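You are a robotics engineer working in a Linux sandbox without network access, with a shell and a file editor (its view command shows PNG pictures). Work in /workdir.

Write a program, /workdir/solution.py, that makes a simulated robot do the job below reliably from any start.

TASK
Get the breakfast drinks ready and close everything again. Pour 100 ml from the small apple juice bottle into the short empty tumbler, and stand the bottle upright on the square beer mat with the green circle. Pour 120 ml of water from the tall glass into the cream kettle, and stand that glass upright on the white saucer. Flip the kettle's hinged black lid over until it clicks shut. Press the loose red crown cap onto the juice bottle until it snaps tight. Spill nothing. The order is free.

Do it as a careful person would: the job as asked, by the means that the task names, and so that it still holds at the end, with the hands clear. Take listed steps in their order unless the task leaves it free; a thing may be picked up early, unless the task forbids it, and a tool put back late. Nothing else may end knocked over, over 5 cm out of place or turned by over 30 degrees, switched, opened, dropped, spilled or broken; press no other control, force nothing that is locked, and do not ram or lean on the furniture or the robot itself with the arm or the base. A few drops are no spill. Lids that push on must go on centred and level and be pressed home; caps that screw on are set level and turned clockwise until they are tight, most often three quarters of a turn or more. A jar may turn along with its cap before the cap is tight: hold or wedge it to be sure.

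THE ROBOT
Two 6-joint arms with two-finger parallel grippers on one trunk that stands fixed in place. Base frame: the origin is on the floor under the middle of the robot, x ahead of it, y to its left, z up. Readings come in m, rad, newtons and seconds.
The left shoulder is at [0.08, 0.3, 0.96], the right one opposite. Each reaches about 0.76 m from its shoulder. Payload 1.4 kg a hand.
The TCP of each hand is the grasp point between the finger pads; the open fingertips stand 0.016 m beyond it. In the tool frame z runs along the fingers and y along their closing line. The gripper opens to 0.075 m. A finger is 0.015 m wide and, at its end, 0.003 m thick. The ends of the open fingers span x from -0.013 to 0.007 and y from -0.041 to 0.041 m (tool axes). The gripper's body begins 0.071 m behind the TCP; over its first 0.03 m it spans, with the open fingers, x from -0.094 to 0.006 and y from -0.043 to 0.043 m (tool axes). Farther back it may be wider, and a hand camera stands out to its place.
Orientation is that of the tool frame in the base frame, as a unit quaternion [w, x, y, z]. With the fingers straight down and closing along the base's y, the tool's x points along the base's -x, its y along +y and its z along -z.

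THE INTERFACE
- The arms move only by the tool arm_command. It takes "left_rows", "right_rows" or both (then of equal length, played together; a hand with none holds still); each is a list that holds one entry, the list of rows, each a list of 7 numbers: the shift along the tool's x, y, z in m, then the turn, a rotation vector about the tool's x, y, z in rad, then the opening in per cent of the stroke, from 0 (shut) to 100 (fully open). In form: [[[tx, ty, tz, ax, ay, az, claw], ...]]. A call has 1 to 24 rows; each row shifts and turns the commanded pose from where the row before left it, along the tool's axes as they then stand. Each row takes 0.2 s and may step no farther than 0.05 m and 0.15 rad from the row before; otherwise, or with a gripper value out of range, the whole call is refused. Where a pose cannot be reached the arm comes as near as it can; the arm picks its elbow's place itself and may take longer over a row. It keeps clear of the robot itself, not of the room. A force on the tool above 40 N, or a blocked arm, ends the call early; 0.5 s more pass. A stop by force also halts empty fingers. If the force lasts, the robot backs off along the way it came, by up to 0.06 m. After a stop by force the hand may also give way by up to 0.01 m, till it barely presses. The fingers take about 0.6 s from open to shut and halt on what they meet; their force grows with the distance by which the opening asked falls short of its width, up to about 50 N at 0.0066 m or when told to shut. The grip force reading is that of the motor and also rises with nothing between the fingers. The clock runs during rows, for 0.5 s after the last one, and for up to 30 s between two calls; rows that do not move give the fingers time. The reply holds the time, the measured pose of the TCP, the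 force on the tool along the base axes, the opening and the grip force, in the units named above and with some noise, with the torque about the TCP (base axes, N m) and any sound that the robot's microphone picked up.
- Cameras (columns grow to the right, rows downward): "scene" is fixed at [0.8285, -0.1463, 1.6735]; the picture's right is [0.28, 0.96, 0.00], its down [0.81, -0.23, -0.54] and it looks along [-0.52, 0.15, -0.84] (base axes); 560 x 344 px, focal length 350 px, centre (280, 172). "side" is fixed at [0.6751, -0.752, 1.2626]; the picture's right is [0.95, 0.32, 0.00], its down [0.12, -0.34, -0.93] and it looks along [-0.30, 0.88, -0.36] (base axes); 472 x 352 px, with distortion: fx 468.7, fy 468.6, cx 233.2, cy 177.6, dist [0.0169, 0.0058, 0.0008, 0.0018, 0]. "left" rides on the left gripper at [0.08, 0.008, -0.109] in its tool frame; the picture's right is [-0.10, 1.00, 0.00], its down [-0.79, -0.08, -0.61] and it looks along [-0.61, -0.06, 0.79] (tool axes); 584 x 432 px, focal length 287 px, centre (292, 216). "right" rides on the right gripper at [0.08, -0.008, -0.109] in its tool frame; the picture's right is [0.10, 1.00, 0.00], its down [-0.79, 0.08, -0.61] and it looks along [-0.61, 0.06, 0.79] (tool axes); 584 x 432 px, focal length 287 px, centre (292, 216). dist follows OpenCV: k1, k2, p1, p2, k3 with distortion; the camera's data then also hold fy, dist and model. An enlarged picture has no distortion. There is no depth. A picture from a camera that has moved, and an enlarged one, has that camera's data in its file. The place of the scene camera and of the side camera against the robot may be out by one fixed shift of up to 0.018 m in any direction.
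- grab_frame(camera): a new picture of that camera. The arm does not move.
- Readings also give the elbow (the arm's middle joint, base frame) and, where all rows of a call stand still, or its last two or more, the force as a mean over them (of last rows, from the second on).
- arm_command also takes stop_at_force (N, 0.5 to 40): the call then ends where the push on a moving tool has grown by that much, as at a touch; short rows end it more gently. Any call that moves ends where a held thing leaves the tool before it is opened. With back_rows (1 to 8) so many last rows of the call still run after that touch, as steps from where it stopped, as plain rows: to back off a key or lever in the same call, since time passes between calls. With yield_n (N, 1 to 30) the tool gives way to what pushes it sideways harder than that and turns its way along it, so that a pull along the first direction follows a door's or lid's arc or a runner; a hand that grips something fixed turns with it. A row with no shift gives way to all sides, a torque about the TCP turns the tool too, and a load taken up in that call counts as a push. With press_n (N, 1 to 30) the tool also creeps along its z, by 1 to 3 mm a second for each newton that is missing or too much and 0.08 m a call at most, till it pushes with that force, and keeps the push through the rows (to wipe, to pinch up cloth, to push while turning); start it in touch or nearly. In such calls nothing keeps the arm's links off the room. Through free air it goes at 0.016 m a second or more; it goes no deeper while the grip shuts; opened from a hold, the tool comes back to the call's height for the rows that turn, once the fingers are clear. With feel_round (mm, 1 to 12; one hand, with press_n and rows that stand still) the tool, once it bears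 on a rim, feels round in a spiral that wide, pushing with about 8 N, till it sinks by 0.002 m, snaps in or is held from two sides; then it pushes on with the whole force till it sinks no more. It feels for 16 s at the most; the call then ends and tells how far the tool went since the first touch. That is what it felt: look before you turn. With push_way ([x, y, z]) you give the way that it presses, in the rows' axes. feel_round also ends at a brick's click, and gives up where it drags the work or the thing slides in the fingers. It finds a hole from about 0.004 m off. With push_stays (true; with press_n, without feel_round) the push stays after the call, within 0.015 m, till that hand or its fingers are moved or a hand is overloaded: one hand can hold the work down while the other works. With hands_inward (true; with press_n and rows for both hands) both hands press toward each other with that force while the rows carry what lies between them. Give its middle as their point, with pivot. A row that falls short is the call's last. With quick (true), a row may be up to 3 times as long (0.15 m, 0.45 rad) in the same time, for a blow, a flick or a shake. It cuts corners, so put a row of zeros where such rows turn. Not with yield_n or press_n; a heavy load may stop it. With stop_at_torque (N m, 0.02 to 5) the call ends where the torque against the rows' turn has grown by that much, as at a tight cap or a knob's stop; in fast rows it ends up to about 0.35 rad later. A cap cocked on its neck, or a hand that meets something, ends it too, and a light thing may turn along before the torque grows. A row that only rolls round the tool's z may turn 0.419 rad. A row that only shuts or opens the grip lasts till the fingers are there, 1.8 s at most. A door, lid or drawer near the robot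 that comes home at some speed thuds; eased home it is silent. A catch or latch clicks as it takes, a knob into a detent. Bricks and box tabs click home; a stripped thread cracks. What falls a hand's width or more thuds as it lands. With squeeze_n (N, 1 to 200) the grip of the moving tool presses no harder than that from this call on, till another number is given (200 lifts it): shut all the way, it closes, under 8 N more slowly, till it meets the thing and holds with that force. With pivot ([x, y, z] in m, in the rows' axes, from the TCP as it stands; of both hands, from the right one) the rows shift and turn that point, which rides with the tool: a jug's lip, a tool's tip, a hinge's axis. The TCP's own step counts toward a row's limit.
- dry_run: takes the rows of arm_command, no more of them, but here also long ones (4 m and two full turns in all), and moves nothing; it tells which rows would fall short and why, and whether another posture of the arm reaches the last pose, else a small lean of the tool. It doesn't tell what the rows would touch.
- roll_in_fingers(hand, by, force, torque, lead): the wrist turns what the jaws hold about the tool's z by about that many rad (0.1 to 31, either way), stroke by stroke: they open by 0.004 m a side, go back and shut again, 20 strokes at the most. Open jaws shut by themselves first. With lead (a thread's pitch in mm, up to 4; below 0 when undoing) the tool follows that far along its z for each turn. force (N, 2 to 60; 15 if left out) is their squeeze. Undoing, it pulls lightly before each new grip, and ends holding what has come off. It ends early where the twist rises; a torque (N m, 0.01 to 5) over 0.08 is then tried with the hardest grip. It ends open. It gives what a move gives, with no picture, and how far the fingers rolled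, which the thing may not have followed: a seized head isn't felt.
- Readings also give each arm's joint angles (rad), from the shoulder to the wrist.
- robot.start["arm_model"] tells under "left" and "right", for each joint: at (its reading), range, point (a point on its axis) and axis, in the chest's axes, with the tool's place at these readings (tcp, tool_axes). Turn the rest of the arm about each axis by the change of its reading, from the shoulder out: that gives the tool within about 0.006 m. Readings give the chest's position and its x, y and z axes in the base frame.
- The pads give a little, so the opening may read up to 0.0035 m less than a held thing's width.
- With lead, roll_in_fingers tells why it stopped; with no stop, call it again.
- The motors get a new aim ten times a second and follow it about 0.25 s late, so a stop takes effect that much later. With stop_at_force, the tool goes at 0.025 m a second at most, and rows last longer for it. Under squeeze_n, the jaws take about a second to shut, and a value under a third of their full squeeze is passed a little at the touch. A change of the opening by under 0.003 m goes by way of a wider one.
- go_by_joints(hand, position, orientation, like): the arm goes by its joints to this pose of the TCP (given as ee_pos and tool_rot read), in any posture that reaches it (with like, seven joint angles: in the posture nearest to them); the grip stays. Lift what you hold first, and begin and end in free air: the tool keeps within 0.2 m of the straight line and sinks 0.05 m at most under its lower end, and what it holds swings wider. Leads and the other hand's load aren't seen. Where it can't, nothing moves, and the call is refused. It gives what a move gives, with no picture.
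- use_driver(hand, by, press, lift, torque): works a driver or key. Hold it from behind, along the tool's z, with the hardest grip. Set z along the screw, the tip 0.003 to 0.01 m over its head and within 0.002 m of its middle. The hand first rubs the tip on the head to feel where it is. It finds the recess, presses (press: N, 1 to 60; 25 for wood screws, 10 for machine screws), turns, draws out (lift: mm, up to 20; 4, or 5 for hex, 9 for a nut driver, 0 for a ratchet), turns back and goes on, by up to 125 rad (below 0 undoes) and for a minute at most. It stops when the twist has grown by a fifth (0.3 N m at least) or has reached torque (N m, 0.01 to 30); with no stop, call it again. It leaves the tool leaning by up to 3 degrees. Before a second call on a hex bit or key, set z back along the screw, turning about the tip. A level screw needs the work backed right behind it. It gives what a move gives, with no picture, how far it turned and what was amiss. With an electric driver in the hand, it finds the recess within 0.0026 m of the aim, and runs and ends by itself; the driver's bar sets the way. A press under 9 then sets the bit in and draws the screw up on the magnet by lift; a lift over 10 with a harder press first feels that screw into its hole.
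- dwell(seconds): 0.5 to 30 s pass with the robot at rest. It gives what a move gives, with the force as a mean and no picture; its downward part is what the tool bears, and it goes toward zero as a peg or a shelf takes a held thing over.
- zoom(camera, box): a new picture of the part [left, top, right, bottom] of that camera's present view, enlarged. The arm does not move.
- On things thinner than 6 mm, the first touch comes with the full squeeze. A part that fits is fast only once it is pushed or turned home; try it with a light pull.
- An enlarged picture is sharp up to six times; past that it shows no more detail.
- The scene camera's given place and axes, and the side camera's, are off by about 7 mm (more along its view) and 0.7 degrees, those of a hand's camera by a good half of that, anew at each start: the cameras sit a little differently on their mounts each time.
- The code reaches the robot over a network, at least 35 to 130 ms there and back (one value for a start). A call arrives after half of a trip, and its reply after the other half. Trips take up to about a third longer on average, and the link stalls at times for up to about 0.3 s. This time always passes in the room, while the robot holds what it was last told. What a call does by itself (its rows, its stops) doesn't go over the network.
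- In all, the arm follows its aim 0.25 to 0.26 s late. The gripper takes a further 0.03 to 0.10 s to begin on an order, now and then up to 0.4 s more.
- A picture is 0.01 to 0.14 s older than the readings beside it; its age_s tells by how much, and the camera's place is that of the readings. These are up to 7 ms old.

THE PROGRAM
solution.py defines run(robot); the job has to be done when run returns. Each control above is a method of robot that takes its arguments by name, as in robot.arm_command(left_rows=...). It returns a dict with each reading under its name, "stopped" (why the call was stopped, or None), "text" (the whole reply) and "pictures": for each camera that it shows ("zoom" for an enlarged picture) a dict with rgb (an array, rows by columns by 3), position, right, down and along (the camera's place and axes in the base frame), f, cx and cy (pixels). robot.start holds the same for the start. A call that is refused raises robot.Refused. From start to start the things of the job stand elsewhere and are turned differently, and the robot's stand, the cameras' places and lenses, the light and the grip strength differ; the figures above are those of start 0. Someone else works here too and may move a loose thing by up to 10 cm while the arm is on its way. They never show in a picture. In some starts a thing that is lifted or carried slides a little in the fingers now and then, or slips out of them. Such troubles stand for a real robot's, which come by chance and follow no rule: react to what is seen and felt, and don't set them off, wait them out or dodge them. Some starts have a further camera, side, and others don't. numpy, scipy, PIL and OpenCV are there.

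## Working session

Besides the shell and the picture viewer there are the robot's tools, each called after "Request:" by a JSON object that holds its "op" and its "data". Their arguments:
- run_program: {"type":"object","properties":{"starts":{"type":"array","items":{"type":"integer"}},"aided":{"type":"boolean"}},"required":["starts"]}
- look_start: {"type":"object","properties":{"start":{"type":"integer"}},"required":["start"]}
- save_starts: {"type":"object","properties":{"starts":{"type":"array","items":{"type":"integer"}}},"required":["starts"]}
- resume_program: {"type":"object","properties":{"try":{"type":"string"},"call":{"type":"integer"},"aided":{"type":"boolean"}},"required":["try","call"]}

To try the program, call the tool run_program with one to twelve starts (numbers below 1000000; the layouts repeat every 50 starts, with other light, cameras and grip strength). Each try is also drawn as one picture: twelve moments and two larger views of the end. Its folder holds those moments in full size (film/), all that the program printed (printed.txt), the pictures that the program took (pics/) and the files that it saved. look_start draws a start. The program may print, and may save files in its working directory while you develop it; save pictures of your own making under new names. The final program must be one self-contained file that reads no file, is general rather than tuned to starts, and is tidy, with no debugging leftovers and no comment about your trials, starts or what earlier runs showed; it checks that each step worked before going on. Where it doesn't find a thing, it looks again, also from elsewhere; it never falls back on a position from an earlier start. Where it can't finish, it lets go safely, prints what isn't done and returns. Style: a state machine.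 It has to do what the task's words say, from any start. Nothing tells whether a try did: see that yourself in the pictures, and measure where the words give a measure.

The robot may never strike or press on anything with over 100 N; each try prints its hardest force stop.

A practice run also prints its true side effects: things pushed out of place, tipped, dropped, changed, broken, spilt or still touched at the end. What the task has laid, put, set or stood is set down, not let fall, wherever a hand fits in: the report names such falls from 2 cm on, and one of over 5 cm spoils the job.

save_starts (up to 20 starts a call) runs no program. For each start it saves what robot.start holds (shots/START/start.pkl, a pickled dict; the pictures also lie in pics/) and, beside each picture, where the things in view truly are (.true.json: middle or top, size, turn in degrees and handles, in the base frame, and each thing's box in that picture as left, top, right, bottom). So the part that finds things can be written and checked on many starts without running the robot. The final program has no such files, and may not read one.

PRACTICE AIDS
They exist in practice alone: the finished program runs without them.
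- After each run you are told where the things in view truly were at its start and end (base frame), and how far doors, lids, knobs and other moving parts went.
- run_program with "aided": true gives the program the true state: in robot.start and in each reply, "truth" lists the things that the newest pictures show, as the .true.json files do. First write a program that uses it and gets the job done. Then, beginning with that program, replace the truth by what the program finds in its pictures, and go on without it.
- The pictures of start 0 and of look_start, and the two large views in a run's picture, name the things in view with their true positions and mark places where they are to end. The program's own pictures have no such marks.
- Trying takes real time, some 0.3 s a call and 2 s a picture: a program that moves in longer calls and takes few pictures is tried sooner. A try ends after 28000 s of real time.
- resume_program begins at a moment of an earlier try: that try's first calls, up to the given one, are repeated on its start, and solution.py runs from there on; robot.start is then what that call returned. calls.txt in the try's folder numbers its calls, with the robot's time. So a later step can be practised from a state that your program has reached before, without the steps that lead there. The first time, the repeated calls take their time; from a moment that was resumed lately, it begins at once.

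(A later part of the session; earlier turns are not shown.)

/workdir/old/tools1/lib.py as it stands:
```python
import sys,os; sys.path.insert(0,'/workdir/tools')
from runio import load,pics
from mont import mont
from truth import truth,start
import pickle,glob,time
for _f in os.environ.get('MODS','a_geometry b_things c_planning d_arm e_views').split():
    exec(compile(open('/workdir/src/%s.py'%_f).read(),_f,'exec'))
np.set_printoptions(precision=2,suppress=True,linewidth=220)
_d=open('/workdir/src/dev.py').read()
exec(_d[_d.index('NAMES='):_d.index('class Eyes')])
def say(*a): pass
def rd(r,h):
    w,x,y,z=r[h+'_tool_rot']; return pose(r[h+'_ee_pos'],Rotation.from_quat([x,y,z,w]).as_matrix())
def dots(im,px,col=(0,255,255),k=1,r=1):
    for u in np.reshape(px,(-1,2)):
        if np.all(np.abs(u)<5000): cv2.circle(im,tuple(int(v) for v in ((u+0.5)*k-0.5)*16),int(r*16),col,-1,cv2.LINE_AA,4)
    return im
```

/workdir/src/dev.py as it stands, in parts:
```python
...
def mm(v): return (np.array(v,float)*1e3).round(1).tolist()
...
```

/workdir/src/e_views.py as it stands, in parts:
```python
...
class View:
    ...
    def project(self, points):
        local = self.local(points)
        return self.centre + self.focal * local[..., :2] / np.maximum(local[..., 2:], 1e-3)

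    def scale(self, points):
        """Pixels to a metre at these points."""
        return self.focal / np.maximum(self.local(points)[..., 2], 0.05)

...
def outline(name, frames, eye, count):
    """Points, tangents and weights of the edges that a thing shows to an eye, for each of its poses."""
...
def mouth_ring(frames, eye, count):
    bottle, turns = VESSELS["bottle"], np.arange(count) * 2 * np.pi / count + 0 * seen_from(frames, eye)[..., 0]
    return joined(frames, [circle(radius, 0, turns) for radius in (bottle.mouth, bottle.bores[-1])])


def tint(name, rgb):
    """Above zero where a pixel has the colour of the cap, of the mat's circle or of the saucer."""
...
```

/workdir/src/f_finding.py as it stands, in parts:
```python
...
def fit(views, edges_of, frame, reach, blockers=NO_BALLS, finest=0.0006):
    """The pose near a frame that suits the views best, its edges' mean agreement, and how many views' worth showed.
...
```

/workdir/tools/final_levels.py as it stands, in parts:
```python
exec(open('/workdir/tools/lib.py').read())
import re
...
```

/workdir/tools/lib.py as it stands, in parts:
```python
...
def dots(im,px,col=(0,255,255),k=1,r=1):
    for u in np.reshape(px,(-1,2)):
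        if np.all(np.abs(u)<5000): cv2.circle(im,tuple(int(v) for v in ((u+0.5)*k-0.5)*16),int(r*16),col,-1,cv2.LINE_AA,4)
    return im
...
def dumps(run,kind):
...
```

View /workdir/view/m.png

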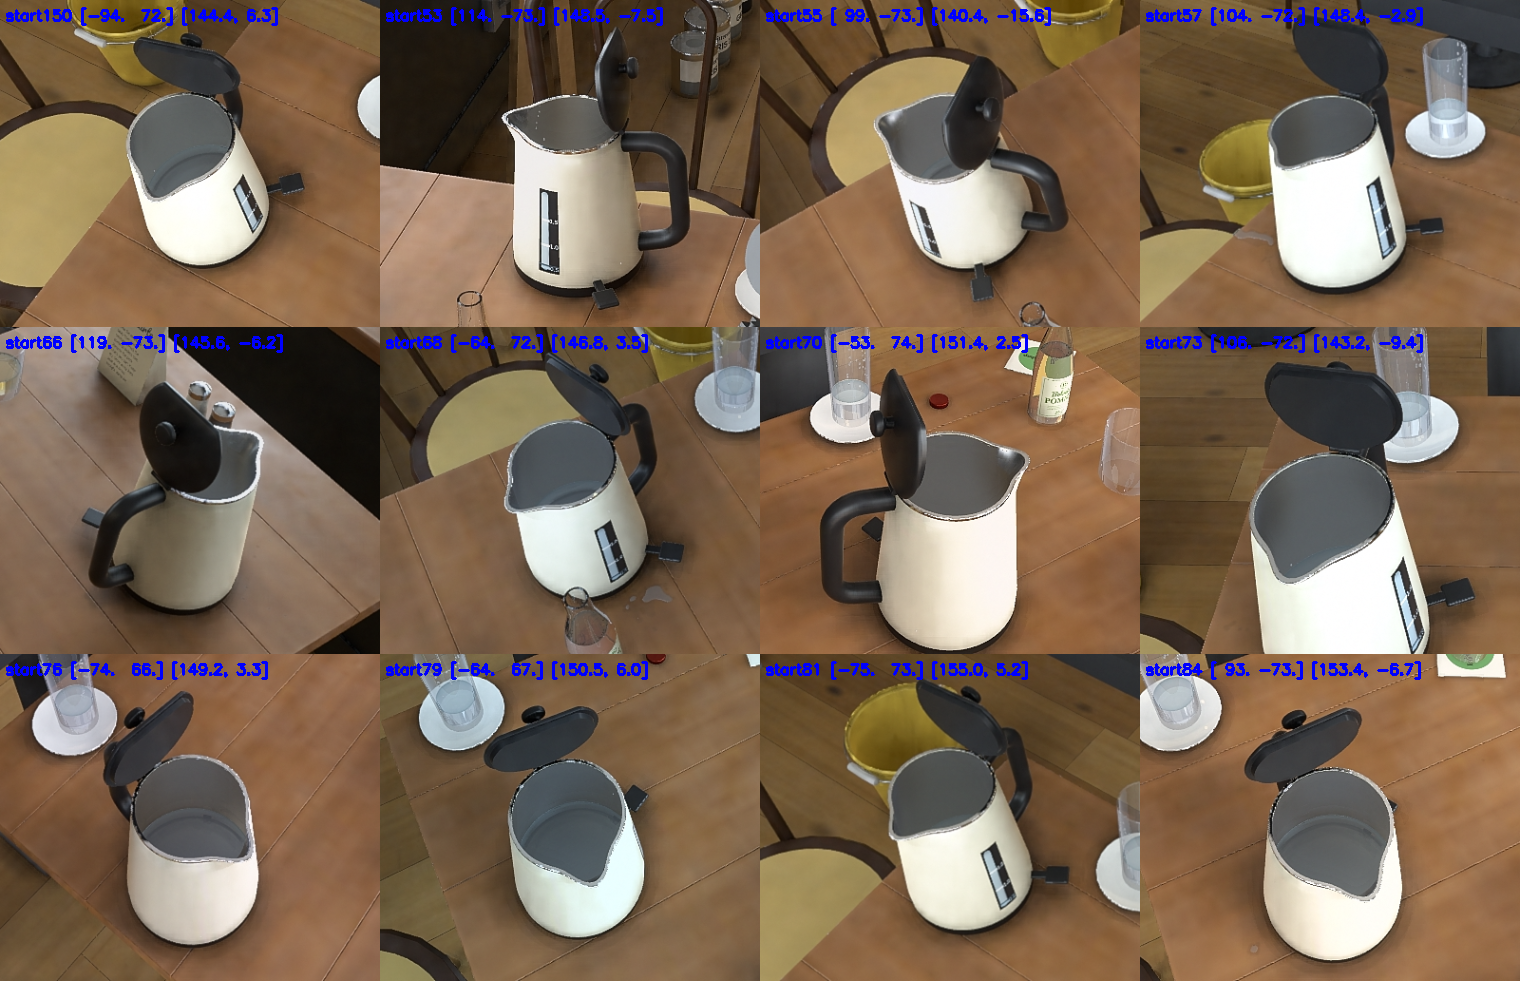

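```bash
cd /workdir; cat > /tmp/c1.py <<'E'
exec(open('/workdir/tools/lib.py').read())
from PIL import Image
ims=[]
for run in sys.argv[2:]:
  E_=sorted(list(dumps(run,'cap'))+list(dumps(run,'mouth')),key=lambda e:e['call'])[:int(sys.argv[1])]
  row=[]
  for e in E_:
    v=e['views'][0]; im=v.rgb.copy()
    if e['kind']=='cap':
        dots(im,v.project(outline('cap',e['frame'],v.camera[:3,3],32)[0]),(0,255,255)); dots(im,v.project(outline('cap',e['held'],v.camera[:3,3],32)[0]),(255,255,0))
    else:
        dots(im,v.project(mouth_ring(e['frame'],v.camera[:3,3],24)[0]),(0,255,0)); dots(im,v.project(outline('cap',e['cap'],v.camera[:3,3],32)[0]),(0,255,255))
    h=im.shape[0]; im=cv2.resize(im[:,max(0,(im.shape[1]-h)//2):][:,:h],(380,380)); cv2.putText(im,'%s %d'%(run[9:],e['call']),(5,20),0,0.6,(255,255,0),2); row.append(im)
  row+=[row[0]*0]*(int(sys.argv[1])-len(row)); ims.append(np.hstack(row))
Image.fromarray(np.vstack(ims)).save('/workdir/view/m.png')
E
OMP_NUM_THREADS=1 python3 /tmp/c1.py 5 059_start57 059_start76 059_start53; sed -n '/STATE take_cap/,/capped/p' runs/059_start76/out.txt | grep -E "cap plan|locate cap|grasp|in hand|mouth  |lower -|press 1[26]|TROUBLE|capped|REPLY" | cut -c1-130 | sed 's/true cap-mouth None//; s/err None//g'
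```

```text
[137]       locate cap  ['scene'] reach 0.035 moved [0.0, 0.0, 0.0] q 0.88 seen 1.00 
[141]    cap plan left [23.3] pitch 0
[144]       locate cap  ['scene', 'left'] reach 0.035 moved [2.6, -2.0, 0.0] q 0.68 seen 1.90 
[147]       locate cap  ['scene', 'left'] reach 0.035 moved [2.8, -2.6, 0.0] q 0.67 seen 1.33 
[148]       locate cap  ['left'] reach 0.012 moved [4.8, -1.4, 0.0] q 0.84 seen 0.94 
[151]    grasp cap width 0.0286 tool err [-0.7, 1.5, 0.5]
[152]       cap in hand  [1.6, -0.8, -0.0] q 0.80 grip [-4.4, -0.8, 15.0] 
[158]       cap in hand  [0.0, -0.4, -0.8] q 0.92 grip [-4.4, -1.2, 15.8] 
[160]       mouth  [4.6, -4.2, 0.0] q 0.80  cap 
[162]       mouth  [0.0, -1.2, 0.0] q 0.66  cap 
[169]       lower -0.006 model [0.8, -0.3, -2.3] 
[175]       press 12 model [0.6, 0.6, 0.4] 
[178]       cap in hand  [-0.2, 0.0, 0.0] q 0.93 grip [-4.2, -1.2, 15.8] 
[180]       mouth  [-1.0, 1.0, 0.0] q 0.72  cap 
[182]       mouth  [0.6, -0.4, 0.0] q 0.62  cap 
[190]       lower -0.006 model [1.9, 0.2, 0.2] 
[196]       press 12 model [0.5, 0.2, 0.1] 
[198]       press 16 model [0.4, 0.3, 0.1] 
[201]       cap in hand  [-0.2, 0.2, -0.0] q 0.92 grip [-4.0, -1.0, 15.8] 
[203]       mouth  [-0.2, -0.4, 0.0] q 0.66  cap 
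[205]       mouth  [0.2, -0.2, 0.0] q 0.64  cap 
[213]       lower -0.006 model [2.3, 0.1, -0.3] 
[219]       press 12 model [0.5, -0.2, 0.5] 
[221]       press 16 model [0.3, 0.8, 0.3] 
[224]       cap in hand  [0.4, -0.4, -0.0] q 0.94 grip [-4.4, -1.4, 15.8] 
[226]       mouth  [0.2, 0.4, -0.0] q 0.66  cap 
[228]       mouth  [0.4, 1.4, 0.0] q 0.62  cap 
[233]       lower -0.006 model [0.5, -0.7, 0.1] 
[239]       press 12 model [1.1, 0.7, -0.2] 
[241]       press 16 model [1.2, 1.1, -0.6] 
[243] TROUBLE Trouble('the cap does not snap on') 
[261]       locate cap  ['scene'] reach 0.035 moved [-6.2, 1.4, 0.0] q 0.89 seen 1.00 
[261]    cap plan left [23.3] pitch 0
[264]       locate cap  ['scene', 'left'] reach 0.035 moved [-3.0, 0.0, 0.0] q 0.69 seen 1.83 
[267]       locate cap  ['scene', 'left'] reach 0.035 moved [-0.8, 0.6, 0.0] q 0.76 seen 1.23 
[268]       locate cap  ['left'] reach 0.012 moved [-1.4, 0.0, 0.0] q 0.84 seen 1.00 
[270]    grasp cap width 0.0285 tool err [-1.5, -0.3, 0.6]
[271]       cap in hand  [-0.6, -0.8, -0.0] q 0.78 grip [-3.8, -0.8, 15.1] 
[277]       cap in hand  [0.0, -0.6, -3.0] q 0.87 grip [-3.9, -1.4, 18.1] 
[279]       mouth  [5.0, -3.4, 0.0] q 0.85  cap 
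[281]       mouth  [-0.2, -1.4, 0.0] q 0.68  cap 
[287]       lower -0.006 model [0.4, -0.3, -3.1] 
[293]       press 12 model [-0.3, 0.7, -0.4] 
[296]       cap in hand  [0.4, 0.0, 0.0] q 0.71 grip [-4.3, -1.4, 18.1] 
[298]       mouth  [-0.8, -0.2, -0.0] q 0.66  cap 
[300]       mouth  [0.0, -0.6, 0.0] q 0.61  cap 
[305]       lower -0.006 model [0.4, -0.1, -3.8] 
[309]    REPLY arm_command None ['heard: snap']
[312]    capped None
```

View /workdir/view/m.png

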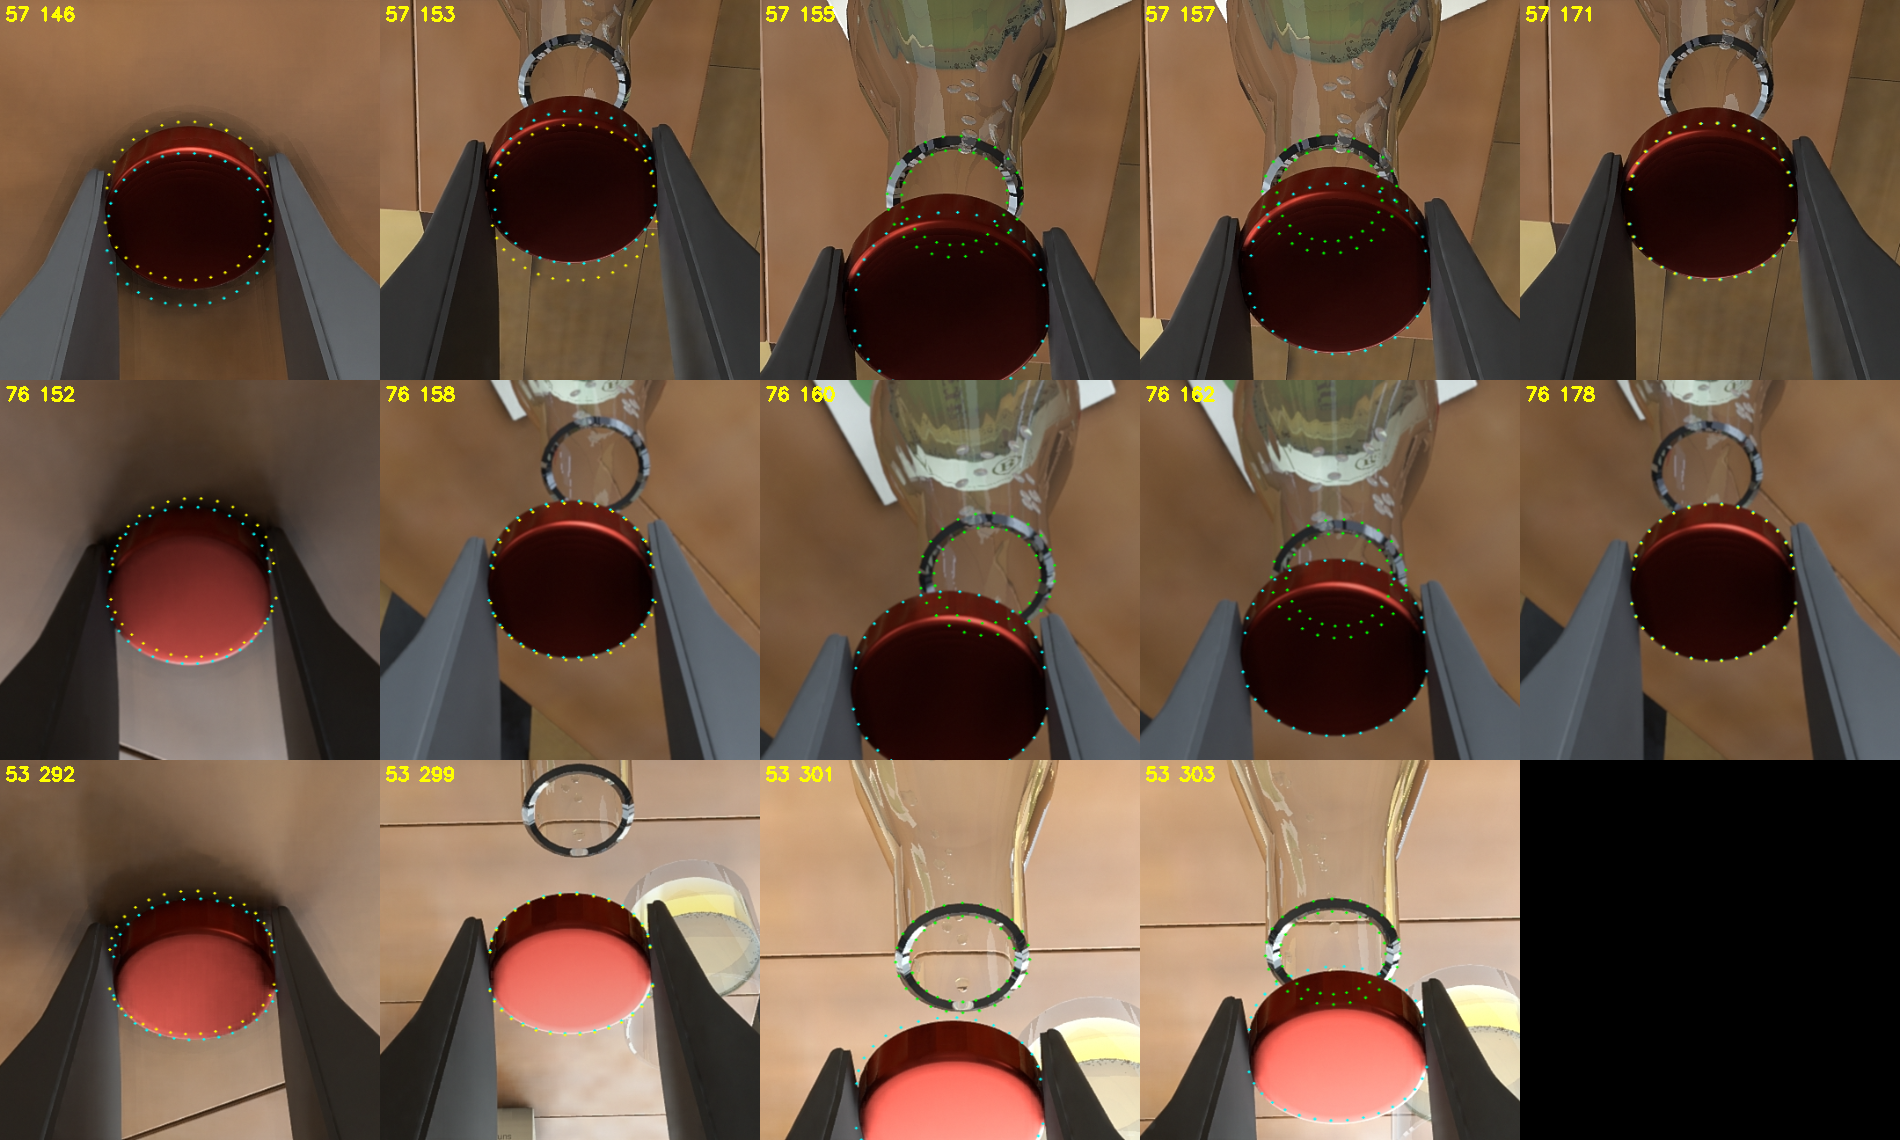

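```bash
cd /workdir; grep -l feel_round src/*.py runs/*/solution.py 2>/dev/null | head; cat > /tmp/c2.py <<'E'
import glob,re,sys
for r in sorted(sum([glob.glob('/workdir/runs/'+p) for p in sys.argv[1:]],[])):
    T=open(r+'/out.txt').read().split('\n'); line=r.split('/')[-1].replace('_start',':')
    last=None
    for l in T:
        v=re.findall(r'\[([-\d., ]+)\]',l)
        if 'cap plan' in l: line+=' |'+l.split()[3][0]+l.split()[-1]
        elif 'cap in hand' in l: g=v[2].replace(' ','')
        elif 'lower 0.003' in l: last=v[1].replace(' ','')
        elif 'lower -0.006' in l: line+=' g(%s) %s>%s'%(g,last,v[1].replace(' ',''))
        elif '  press ' in l: f=l.split()[2]
        elif 'capped' in l: line+=' SNAP'+f
    print(line)
E
python3 /tmp/c2.py '047_*' '048_*' '059_*'
```

```text
src/exp9.py
runs/012_start1/solution.py
runs/012_start10/solution.py
runs/012_start20/solution.py
047:101 |l0 g(-1.9,-1.4,15.8) -0.3,0.2,1.5>0.1,0.1,-2.8 g(-1.5,-1.2,15.7) 0.4,0.3,4.9>-0.0,-2.3,-4.4 SNAP2
047:106 |l12 g(-0.8,-0.8,16.7) 0.3,0.3,3.5>0.2,-0.1,-3.7 SNAP8
047:109 |l12 g(-3.7,0.8,16.0) 0.4,-0.1,3.3>0.8,0.2,0.0 SNAP10
047:112 |l0 g(-4.6,1.0,13.9) 0.1,0.2,2.6>0.5,0.6,-3.3 SNAP8
047:114 |l12 g(-6.4,-1.2,16.4) 0.3,-0.3,3.4>1.2,0.1,-0.5 SNAP8
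047:115 |l0 g(-7.0,-0.2,16.6) -0.1,0.4,1.9>0.1,-0.5,-2.9 g(-7.0,-0.2,16.6) 0.0,0.1,4.0>-0.1,0.2,-3.9 SNAP8
047:116 |l0 g(-3.3,-0.2,13.9) -0.5,0.1,3.8>0.7,-0.0,-3.3 SNAP10
047:117 |l0 g(-4.8,0.6,13.8) 0.1,0.1,2.1>-0.6,0.2,-1.1 SNAP14
047:119 |l12 g(-1.7,-1.0,16.8) 0.3,-0.2,3.2>2.4,-0.2,0.1 SNAP2
047:120 |l0 g(-5.4,0.4,13.6) -0.3,0.2,2.2>-0.5,-0.7,0.5 SNAP4
047:121 |l12 g(-1.5,0.2,16.5) -0.3,0.0,2.4>-1.0,0.4,0.2 SNAP16
047:122 |l12 g(-3.5,0.8,15.3) 0.2,0.3,4.2>-0.4,-0.3,-1.7 SNAP8
048:101 |l12 g(-3.0,-1.8,17.0) 0.3,-0.3,3.0>0.4,0.3,-3.2 SNAP12
048:103 |l0 |l0 g(-2.2,-0.4,12.7) -0.1,0.1,2.8>2.9,1.1,1.9 g(-2.4,0.2,12.7) 0.4,0.4,4.5>1.2,-0.2,-0.5 SNAP14
048:105 |l20 g(-1.5,-0.4,16.5) 0.3,-0.2,3.4>-0.2,0.2,-2.5 SNAP10
048:118 |l12 g(-2.4,0.0,20.1) 0.2,0.3,3.0>-0.2,0.0,-1.3 g(-1.6,-1.0,20.0) -0.4,0.0,2.6>0.7,-1.3,-3.8 SNAP8
048:119 |l12 g(-0.4,-1.0,16.4) -0.9,0.2,1.8>1.7,-0.6,-0.1 g(-0.4,-1.0,16.4) 0.0,-0.1,2.1>1.2,0.0,-3.5 SNAP8
048:123 |l12 g(-0.4,-1.0,17.1) -0.1,-0.2,1.6>1.2,0.3,-1.0 g(0.6,-1.0,16.9) -0.3,0.0,3.3>0.0,-0.1,-3.2 SNAP6
048:124 |l0 g(-4.8,-2.2,17.7) 0.3,0.1,3.2>-0.2,-0.3,-2.8 g(-5.0,-2.2,17.7) -0.0,0.3,2.2>-0.7,-0.2,-0.2 SNAP10
048:126 |l0 g(-3.8,0.2,14.8) -0.3,0.0,1.6>1.3,-0.4,-2.2 g(-3.8,-0.0,14.8) -0.4,0.2,2.2>0.1,0.0,-3.5 SNAP8
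048:127 |l0 g(-7.3,-1.6,14.3) 0.1,-0.3,4.3>0.4,0.2,-4.4 SNAP6
048:129 |l0 g(-3.2,1.0,12.6) -0.2,-0.2,3.3>-0.2,0.3,-3.8 SNAP8
048:131 |l12 g(-6.0,0.6,14.9) 0.1,-0.1,3.6>1.2,0.9,1.0 SNAP10
048:132 |l12 g(-5.8,0.8,17.1) 0.0,0.6,2.8>0.7,-0.4,-3.9 SNAP8
059:150 |l0 g(-6.1,0.4,14.6) -0.7,0.4,2.6>1.3,-0.5,-0.4 SNAP14
059:53 |l12 g(-4.4,0.4,16.1) -0.4,0.1,2.1>-0.5,-0.4,-3.7 SNAP8
059:55 |l20 g(-2.2,-0.2,17.5) 0.2,0.1,6.1>2.2,-0.5,0.0 SNAP8
059:57 |l0 g(-9.5,-0.4,21.0) -0.4,-0.0,1.9>0.3,0.3,-4.7 g(-9.5,-0.2,21.0) -0.4,-0.1,3.7>1.1,0.2,-2.2
059:66 |l0 g(-6.7,-0.6,12.3) -0.2,-0.4,1.7>0.0,-0.4,-2.3 SNAP8
059:68 |l12 g(0.7,-0.6,18.0) 0.4,0.7,2.2>0.2,-0.2,-0.8 g(1.2,-0.6,17.9) -0.3,-0.2,2.0>2.6,0.3,-0.7 SNAP8
059:70 |l0 g(-7.4,0.4,14.2) -0.4,-0.4,2.7>0.3,0.1,-0.6 SNAP4
059:73 |l12 g(0.8,1.4,16.3) -0.3,0.3,2.8>1.9,-1.9,-1.3 SNAP10
059:76 |l0 g(-4.4,-1.2,15.8) -0.2,-0.1,2.4>0.8,-0.3,-2.3 g(-4.2,-1.2,15.8) 0.5,-0.4,3.6>1.9,0.2,0.2 g(-4.0,-1.0,15.8) 0.4,-0.5,2.9>2.3,0.1,-0.3 g(-4.4,-1.4,15.8) 0.1,0.0,2.4>0.5,-0.7,0.1 |l0 g(-3.9,-1.4,18.1) -0.2,0.5,1.9>0.4,-0.3,-3.1 g(-4.3,-1.4,18.1) 0.3,-0.4,5.1>0.4,-0.1,-3.8 SNAP8
059:79 |l0 g(0.2,0.6,15.1) 1.5,-0.3,3.2>0.9,-0.4,-0.2 SNAP14
059:81 |l12 g(-0.9,-1.8,17.4) 0.4,-0.1,3.2>1.5,0.5,-0.4 SNAP16
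059:84 |l0 g(-6.3,1.2,14.3) 0.1,0.2,3.6>1.7,-0.5,0.3 g(-6.7,1.4,14.3) -0.3,-0.7,3.5>1.5,0.1,-0.3 g(-6.5,1.0,14.3) -0.9,-0.1,1.9>1.1,0.5,-3.3 SNAP10
```

```bash
cd /workdir; sed -n '/^\[176\]/,/^\[400\]/p' runs/059_start66/out.txt | grep -vE "presence|locate|lift |before ready" | sed 's/true err None//; s/err None//' | cut -c1-130 | head -90
```

```text
[176]    plan glass right [22.5] [4.9, 0.0, 109.1] pitch 10
[183]    lookout glass left merit -0.21 [0.3159 0.2289 1.0487]
[187]       found glass q 0.56 seen 2.53
[194]    grasp glass width 0.0599 tool err [0.4, -1.0, 0.1]
[194] STATE lift_vessel glass t 323.0
[199]    REPLY go_by_joints stopped (right hand): the held thing left the tool; the commanded pose is now the measured one ['stopp
[199] TROUBLE Trouble('the glass slipped in the fingers') 
[199] STATE recover glass t 327.6
[201] STATE clear_hands glass t 330.2
[203] STATE choose glass t 337.5
[203] STATE check_drink glass t 337.5
[208]    lookout glass right merit -0.20 [ 0.3743 -0.0699  1.0294]
[213]       found glass q 0.68 seen 3.00
[215]    standing off by [182.3] true None
[215] STATE take_vessel glass t 353.7
[216]    plan glass right [22.5] [4.9, 0.0, 109.1] pitch 10
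[223]    lookout glass left merit -0.21 [0.3235 0.2274 1.0266]
[227]       found glass q 0.57 seen 2.54
[234]    grasp glass width 0.06 tool err [1.2, -0.5, -1.3]
[234] STATE lift_vessel glass t 388.9
[240]       grip glass  swing 0 slide 0 q 0.62 seen 0.12 
[240] STATE carry_to_receiver glass t 393.1
[243]    pour plan [22.0] way/turn [119. -73.] [145.6, -6.2]
[245] STATE pour_pulse glass t 402.1
[247]    lookout kettle left merit -0.21 [0.5115 0.0989 1.0914]
[252]       found kettle q 0.60 seen 2.38
[254] STATE carry_to_receiver glass t 416.4
[257]    pour plan [22.0] way/turn [119. -73.] [145.6, -6.2]
[258] STATE pour_pulse glass t 418.1
[260]    lookout kettle left merit -0.21 [0.5121 0.1039 1.0914]
[265]       found kettle q 0.59 seen 2.33
[273]    ready: tool err [0.3, -0.4, -1.6] tilt miss 0.10 
[273]    PULSE glass start 54.0 peak 79.01 rows 23 error 0.00 expect 90.0 from 195.7
[276]       grip glass  swing 0 slide 0 q 0.00 seen 0.00 
[278]       level glass  ['scene'] 0.0363 50.7 ml q 0.00 seen 0.00 rival 0.00
[278] STATE carry_to_stand glass t 449.2
[281]    stand plan [32.3]
[284]       grip glass  swing 0 slide 0 q 0.46 seen 0.24 
[286]       level glass  ['scene'] 0.0363 50.7 ml q 0.00 seen 0.00 rival 0.00
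[286]    lookout glass left merit -0.13 [0.3049 0.0946 1.0008]
[289]       level glass  ['scene', 'left'] 0.0618 108.9 ml q 0.71 seen 1.00 rival 0.60
[289]    POURED glass 86.8 (expected 90.0) error now -0.29
[289] STATE carry_to_receiver glass t 465.1
[292]    pour plan [22.0] way/turn [119. -73.] [145.6, -6.2]
[293] STATE pour_pulse glass t 471.3
[295]    lookout kettle left merit -0.21 [0.5121 0.1039 1.0914]
[300]       found kettle q 0.60 seen 2.37
[311]    ready: tool err [0.5, -0.1, -2.0] tilt miss -0.29 
[311]    PULSE glass start 65.6 peak 82.73 rows 13 error -0.29 expect 33.2 from 108.9
[314]       grip glass  swing 0 slide 0 q 0.00 seen 0.00 
[316]       level glass  ['scene'] 0.0230 21.1 ml q 0.00 seen 0.00 rival 0.00
[316] STATE carry_to_stand glass t 503.3
[319]    stand plan [32.3]
[322]       grip glass  swing 0 slide 0 q 0.35 seen 0.21 
[324]       level glass  ['scene'] 0.0230 21.1 ml q 0.00 seen 0.00 rival 0.00
[324]    lookout glass left merit -0.13 [0.2805 0.107  0.972 ]
[327]       level glass  ['scene', 'left'] 0.0230 21.1 ml q 0.00 seen 0.00 rival 0.00
[327]    lookout glass left merit -0.44 [0.3121 0.0708 1.0211]
[332]       level glass  ['scene', 'left', 'left'] 0.0230 21.1 ml q 0.00 seen 0.00 rival 0.00
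[334]    lookout saucer left merit -0.31 [0.2432 0.1241 0.8819]
[338]       found saucer q 0.74 seen 2.12
[339] STATE carry_to_stand glass t 543.8
[342]    stand plan [32.2]
[344]       grip glass  swing 0 slide 0 q 0.31 seen 0.21 
[346]       level glass  ['scene'] 0.0230 21.1 ml q 0.00 seen 0.00 rival 0.00
[346]    lookout glass left merit -0.13 [0.2954 0.1027 0.9637]
[349]       level glass  ['scene', 'left'] 0.0230 21.1 ml q 0.00 seen 0.00 rival 0.00
[349]    lookout glass left merit -0.53 [0.2247 0.1792 1.1181]
[352]       level glass  ['scene', 'left', 'left'] 0.0230 21.1 ml q 0.00 seen 0.00 rival 0.00
[354]    lookout saucer left merit -0.32 [0.3462 0.1131 0.8873]
[359]       found saucer q 0.69 seen 2.17
[370]    down: tool err [0.4, 6.2, 13.9] 
[372] STATE clear_hands glass t 590.5
[374] STATE choose glass t 597.8
[374] STATE check_drink glass t 597.8
[380]       level glass  ['scene'] 0.0523 87.1 ml q 0.66 seen 1.00 rival 0.78
[380]    POURED glass 108.7 (expected 120.0) error now -0.91
[380]    standing off by [11.6] true None
[380] STATE take_vessel glass t 600.3
[381]    plan glass right [22.7] [4.9, 0.0, 109.1] pitch 10
[391]    lookout glass left merit -0.38 [0.2393 0.1746 1.0573]
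[397]       found glass q 0.42 seen 3.42
[401]    grasp glass width 0.0598 tool err [0.9, 0.6, -0.5]
[401] STATE lift_vessel glass t 639.8
[407]       grip glass  swing 4 slide 0 q 0.46 seen 0.27 
[407] STATE carry_to_receiver glass t 644.0
[410]    pour plan [22.0] way/turn [119. -73.] [145.6, -6.2]
[411] STATE pour_pulse glass t 652.0
[413]    lookout kettle left merit -0.21 [0.5121 0.1039 1.0914]
[418]       found kettle q 0.61 seen 2.32
```

View /workdir/runs/059_start66/film.png

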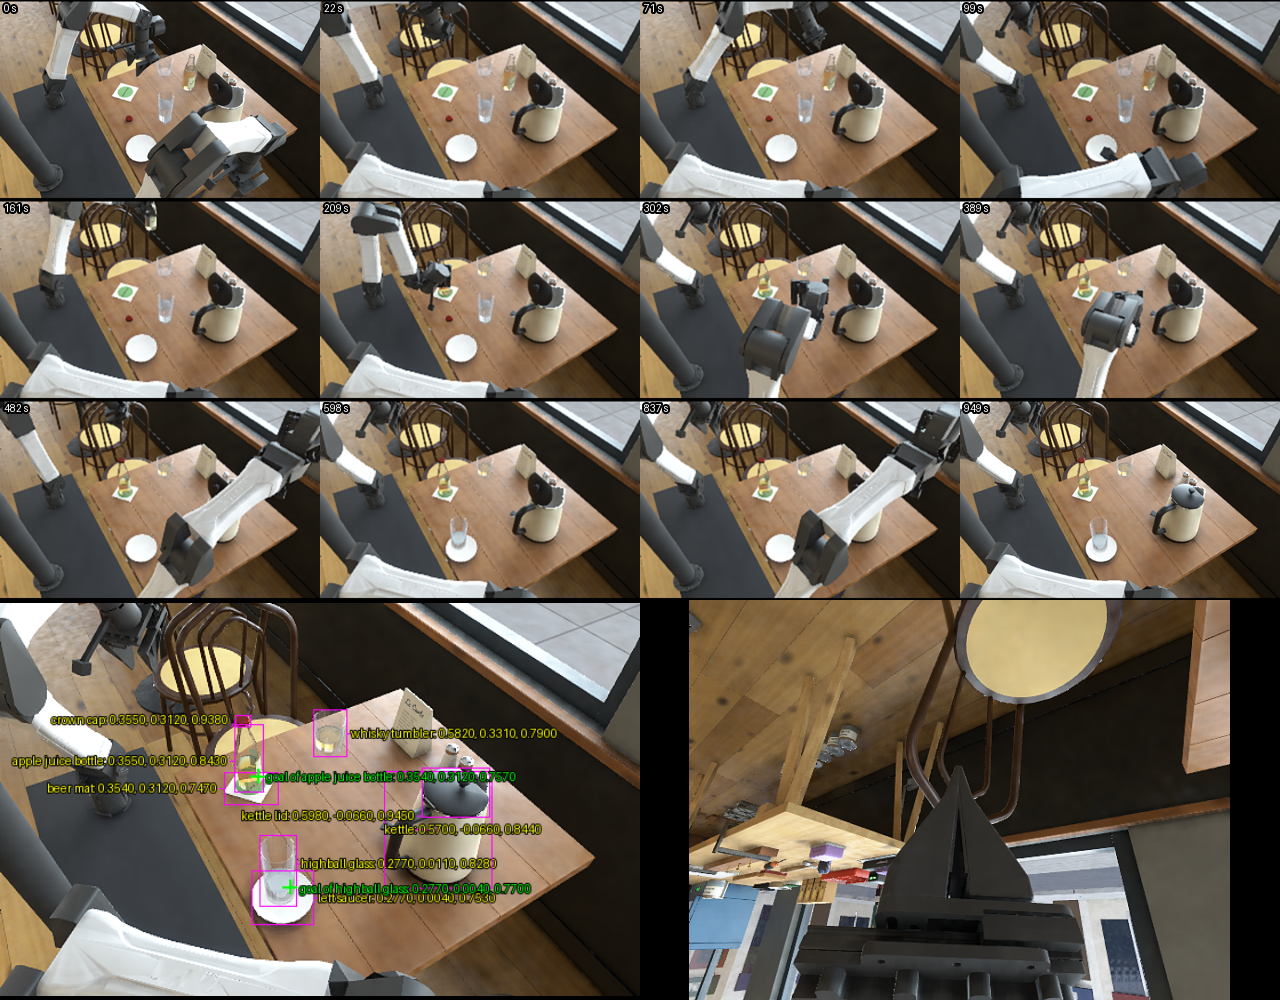

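```bash
cd /workdir; cat > /tmp/c3.py <<'E'
exec(open('/workdir/tools/lib.py').read())
from PIL import Image
import copy
ims=[]
for r in sorted(sum([glob.glob('/workdir/runs/'+p) for p in sys.argv[1:]],[])):
  run=r.split('/')[-1]
  for e in list(dumps(run,'cap'))[:2]:
    v=copy.copy(e['views'][0]); im=v.rgb.copy()
    t=tint('cap',cv2.GaussianBlur(v.rgb,(0,0),1.0))
    v.rgb=np.repeat((t>0)[...,None]*np.uint8(255),3,-1)
    frame,q,_=fit([v],partial(outline,'cap'),e['held'],[*e['reach'],0,0,0],finest=0.0002)
    im=(im*np.where(t>0,1,0.6)[...,None]+(t<=0)[...,None]*np.array([0,0,70])).astype(np.uint8)
    dots(im,v.project(outline('cap',frame,v.camera[:3,3],32)[0]),(0,255,255),r=2)
    c=v.project(e['held'][:3,3]).astype(int); h=int(0.026*v.scale(e['held'][:3,3])); im=np.pad(im,((h,h),(h,h),(0,0)))[c[1]:c[1]+2*h,c[0]:c[0]+2*h]
    im=cv2.resize(im,(150,150)); cv2.putText(im,'%s q%.0f'%(run[9:],100*q),(3,12),0,0.4,(255,255,0),1); cv2.putText(im,str(mm((np.linalg.inv(e['frame'])@frame)[:3,3])),(3,145),0,0.4,(255,255,0),1); ims.append(im)
ims+=[ims[0]*0]*(-len(ims)%12)
Image.fromarray(np.vstack([np.hstack(ims[k:k+12]) for k in range(0,len(ims),12)])).save('/workdir/view/m.png')
E
OMP_NUM_THREADS=1 python3 /tmp/c3.py '047_*' '048_*' '059_*'
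```

```text
(no output)
```

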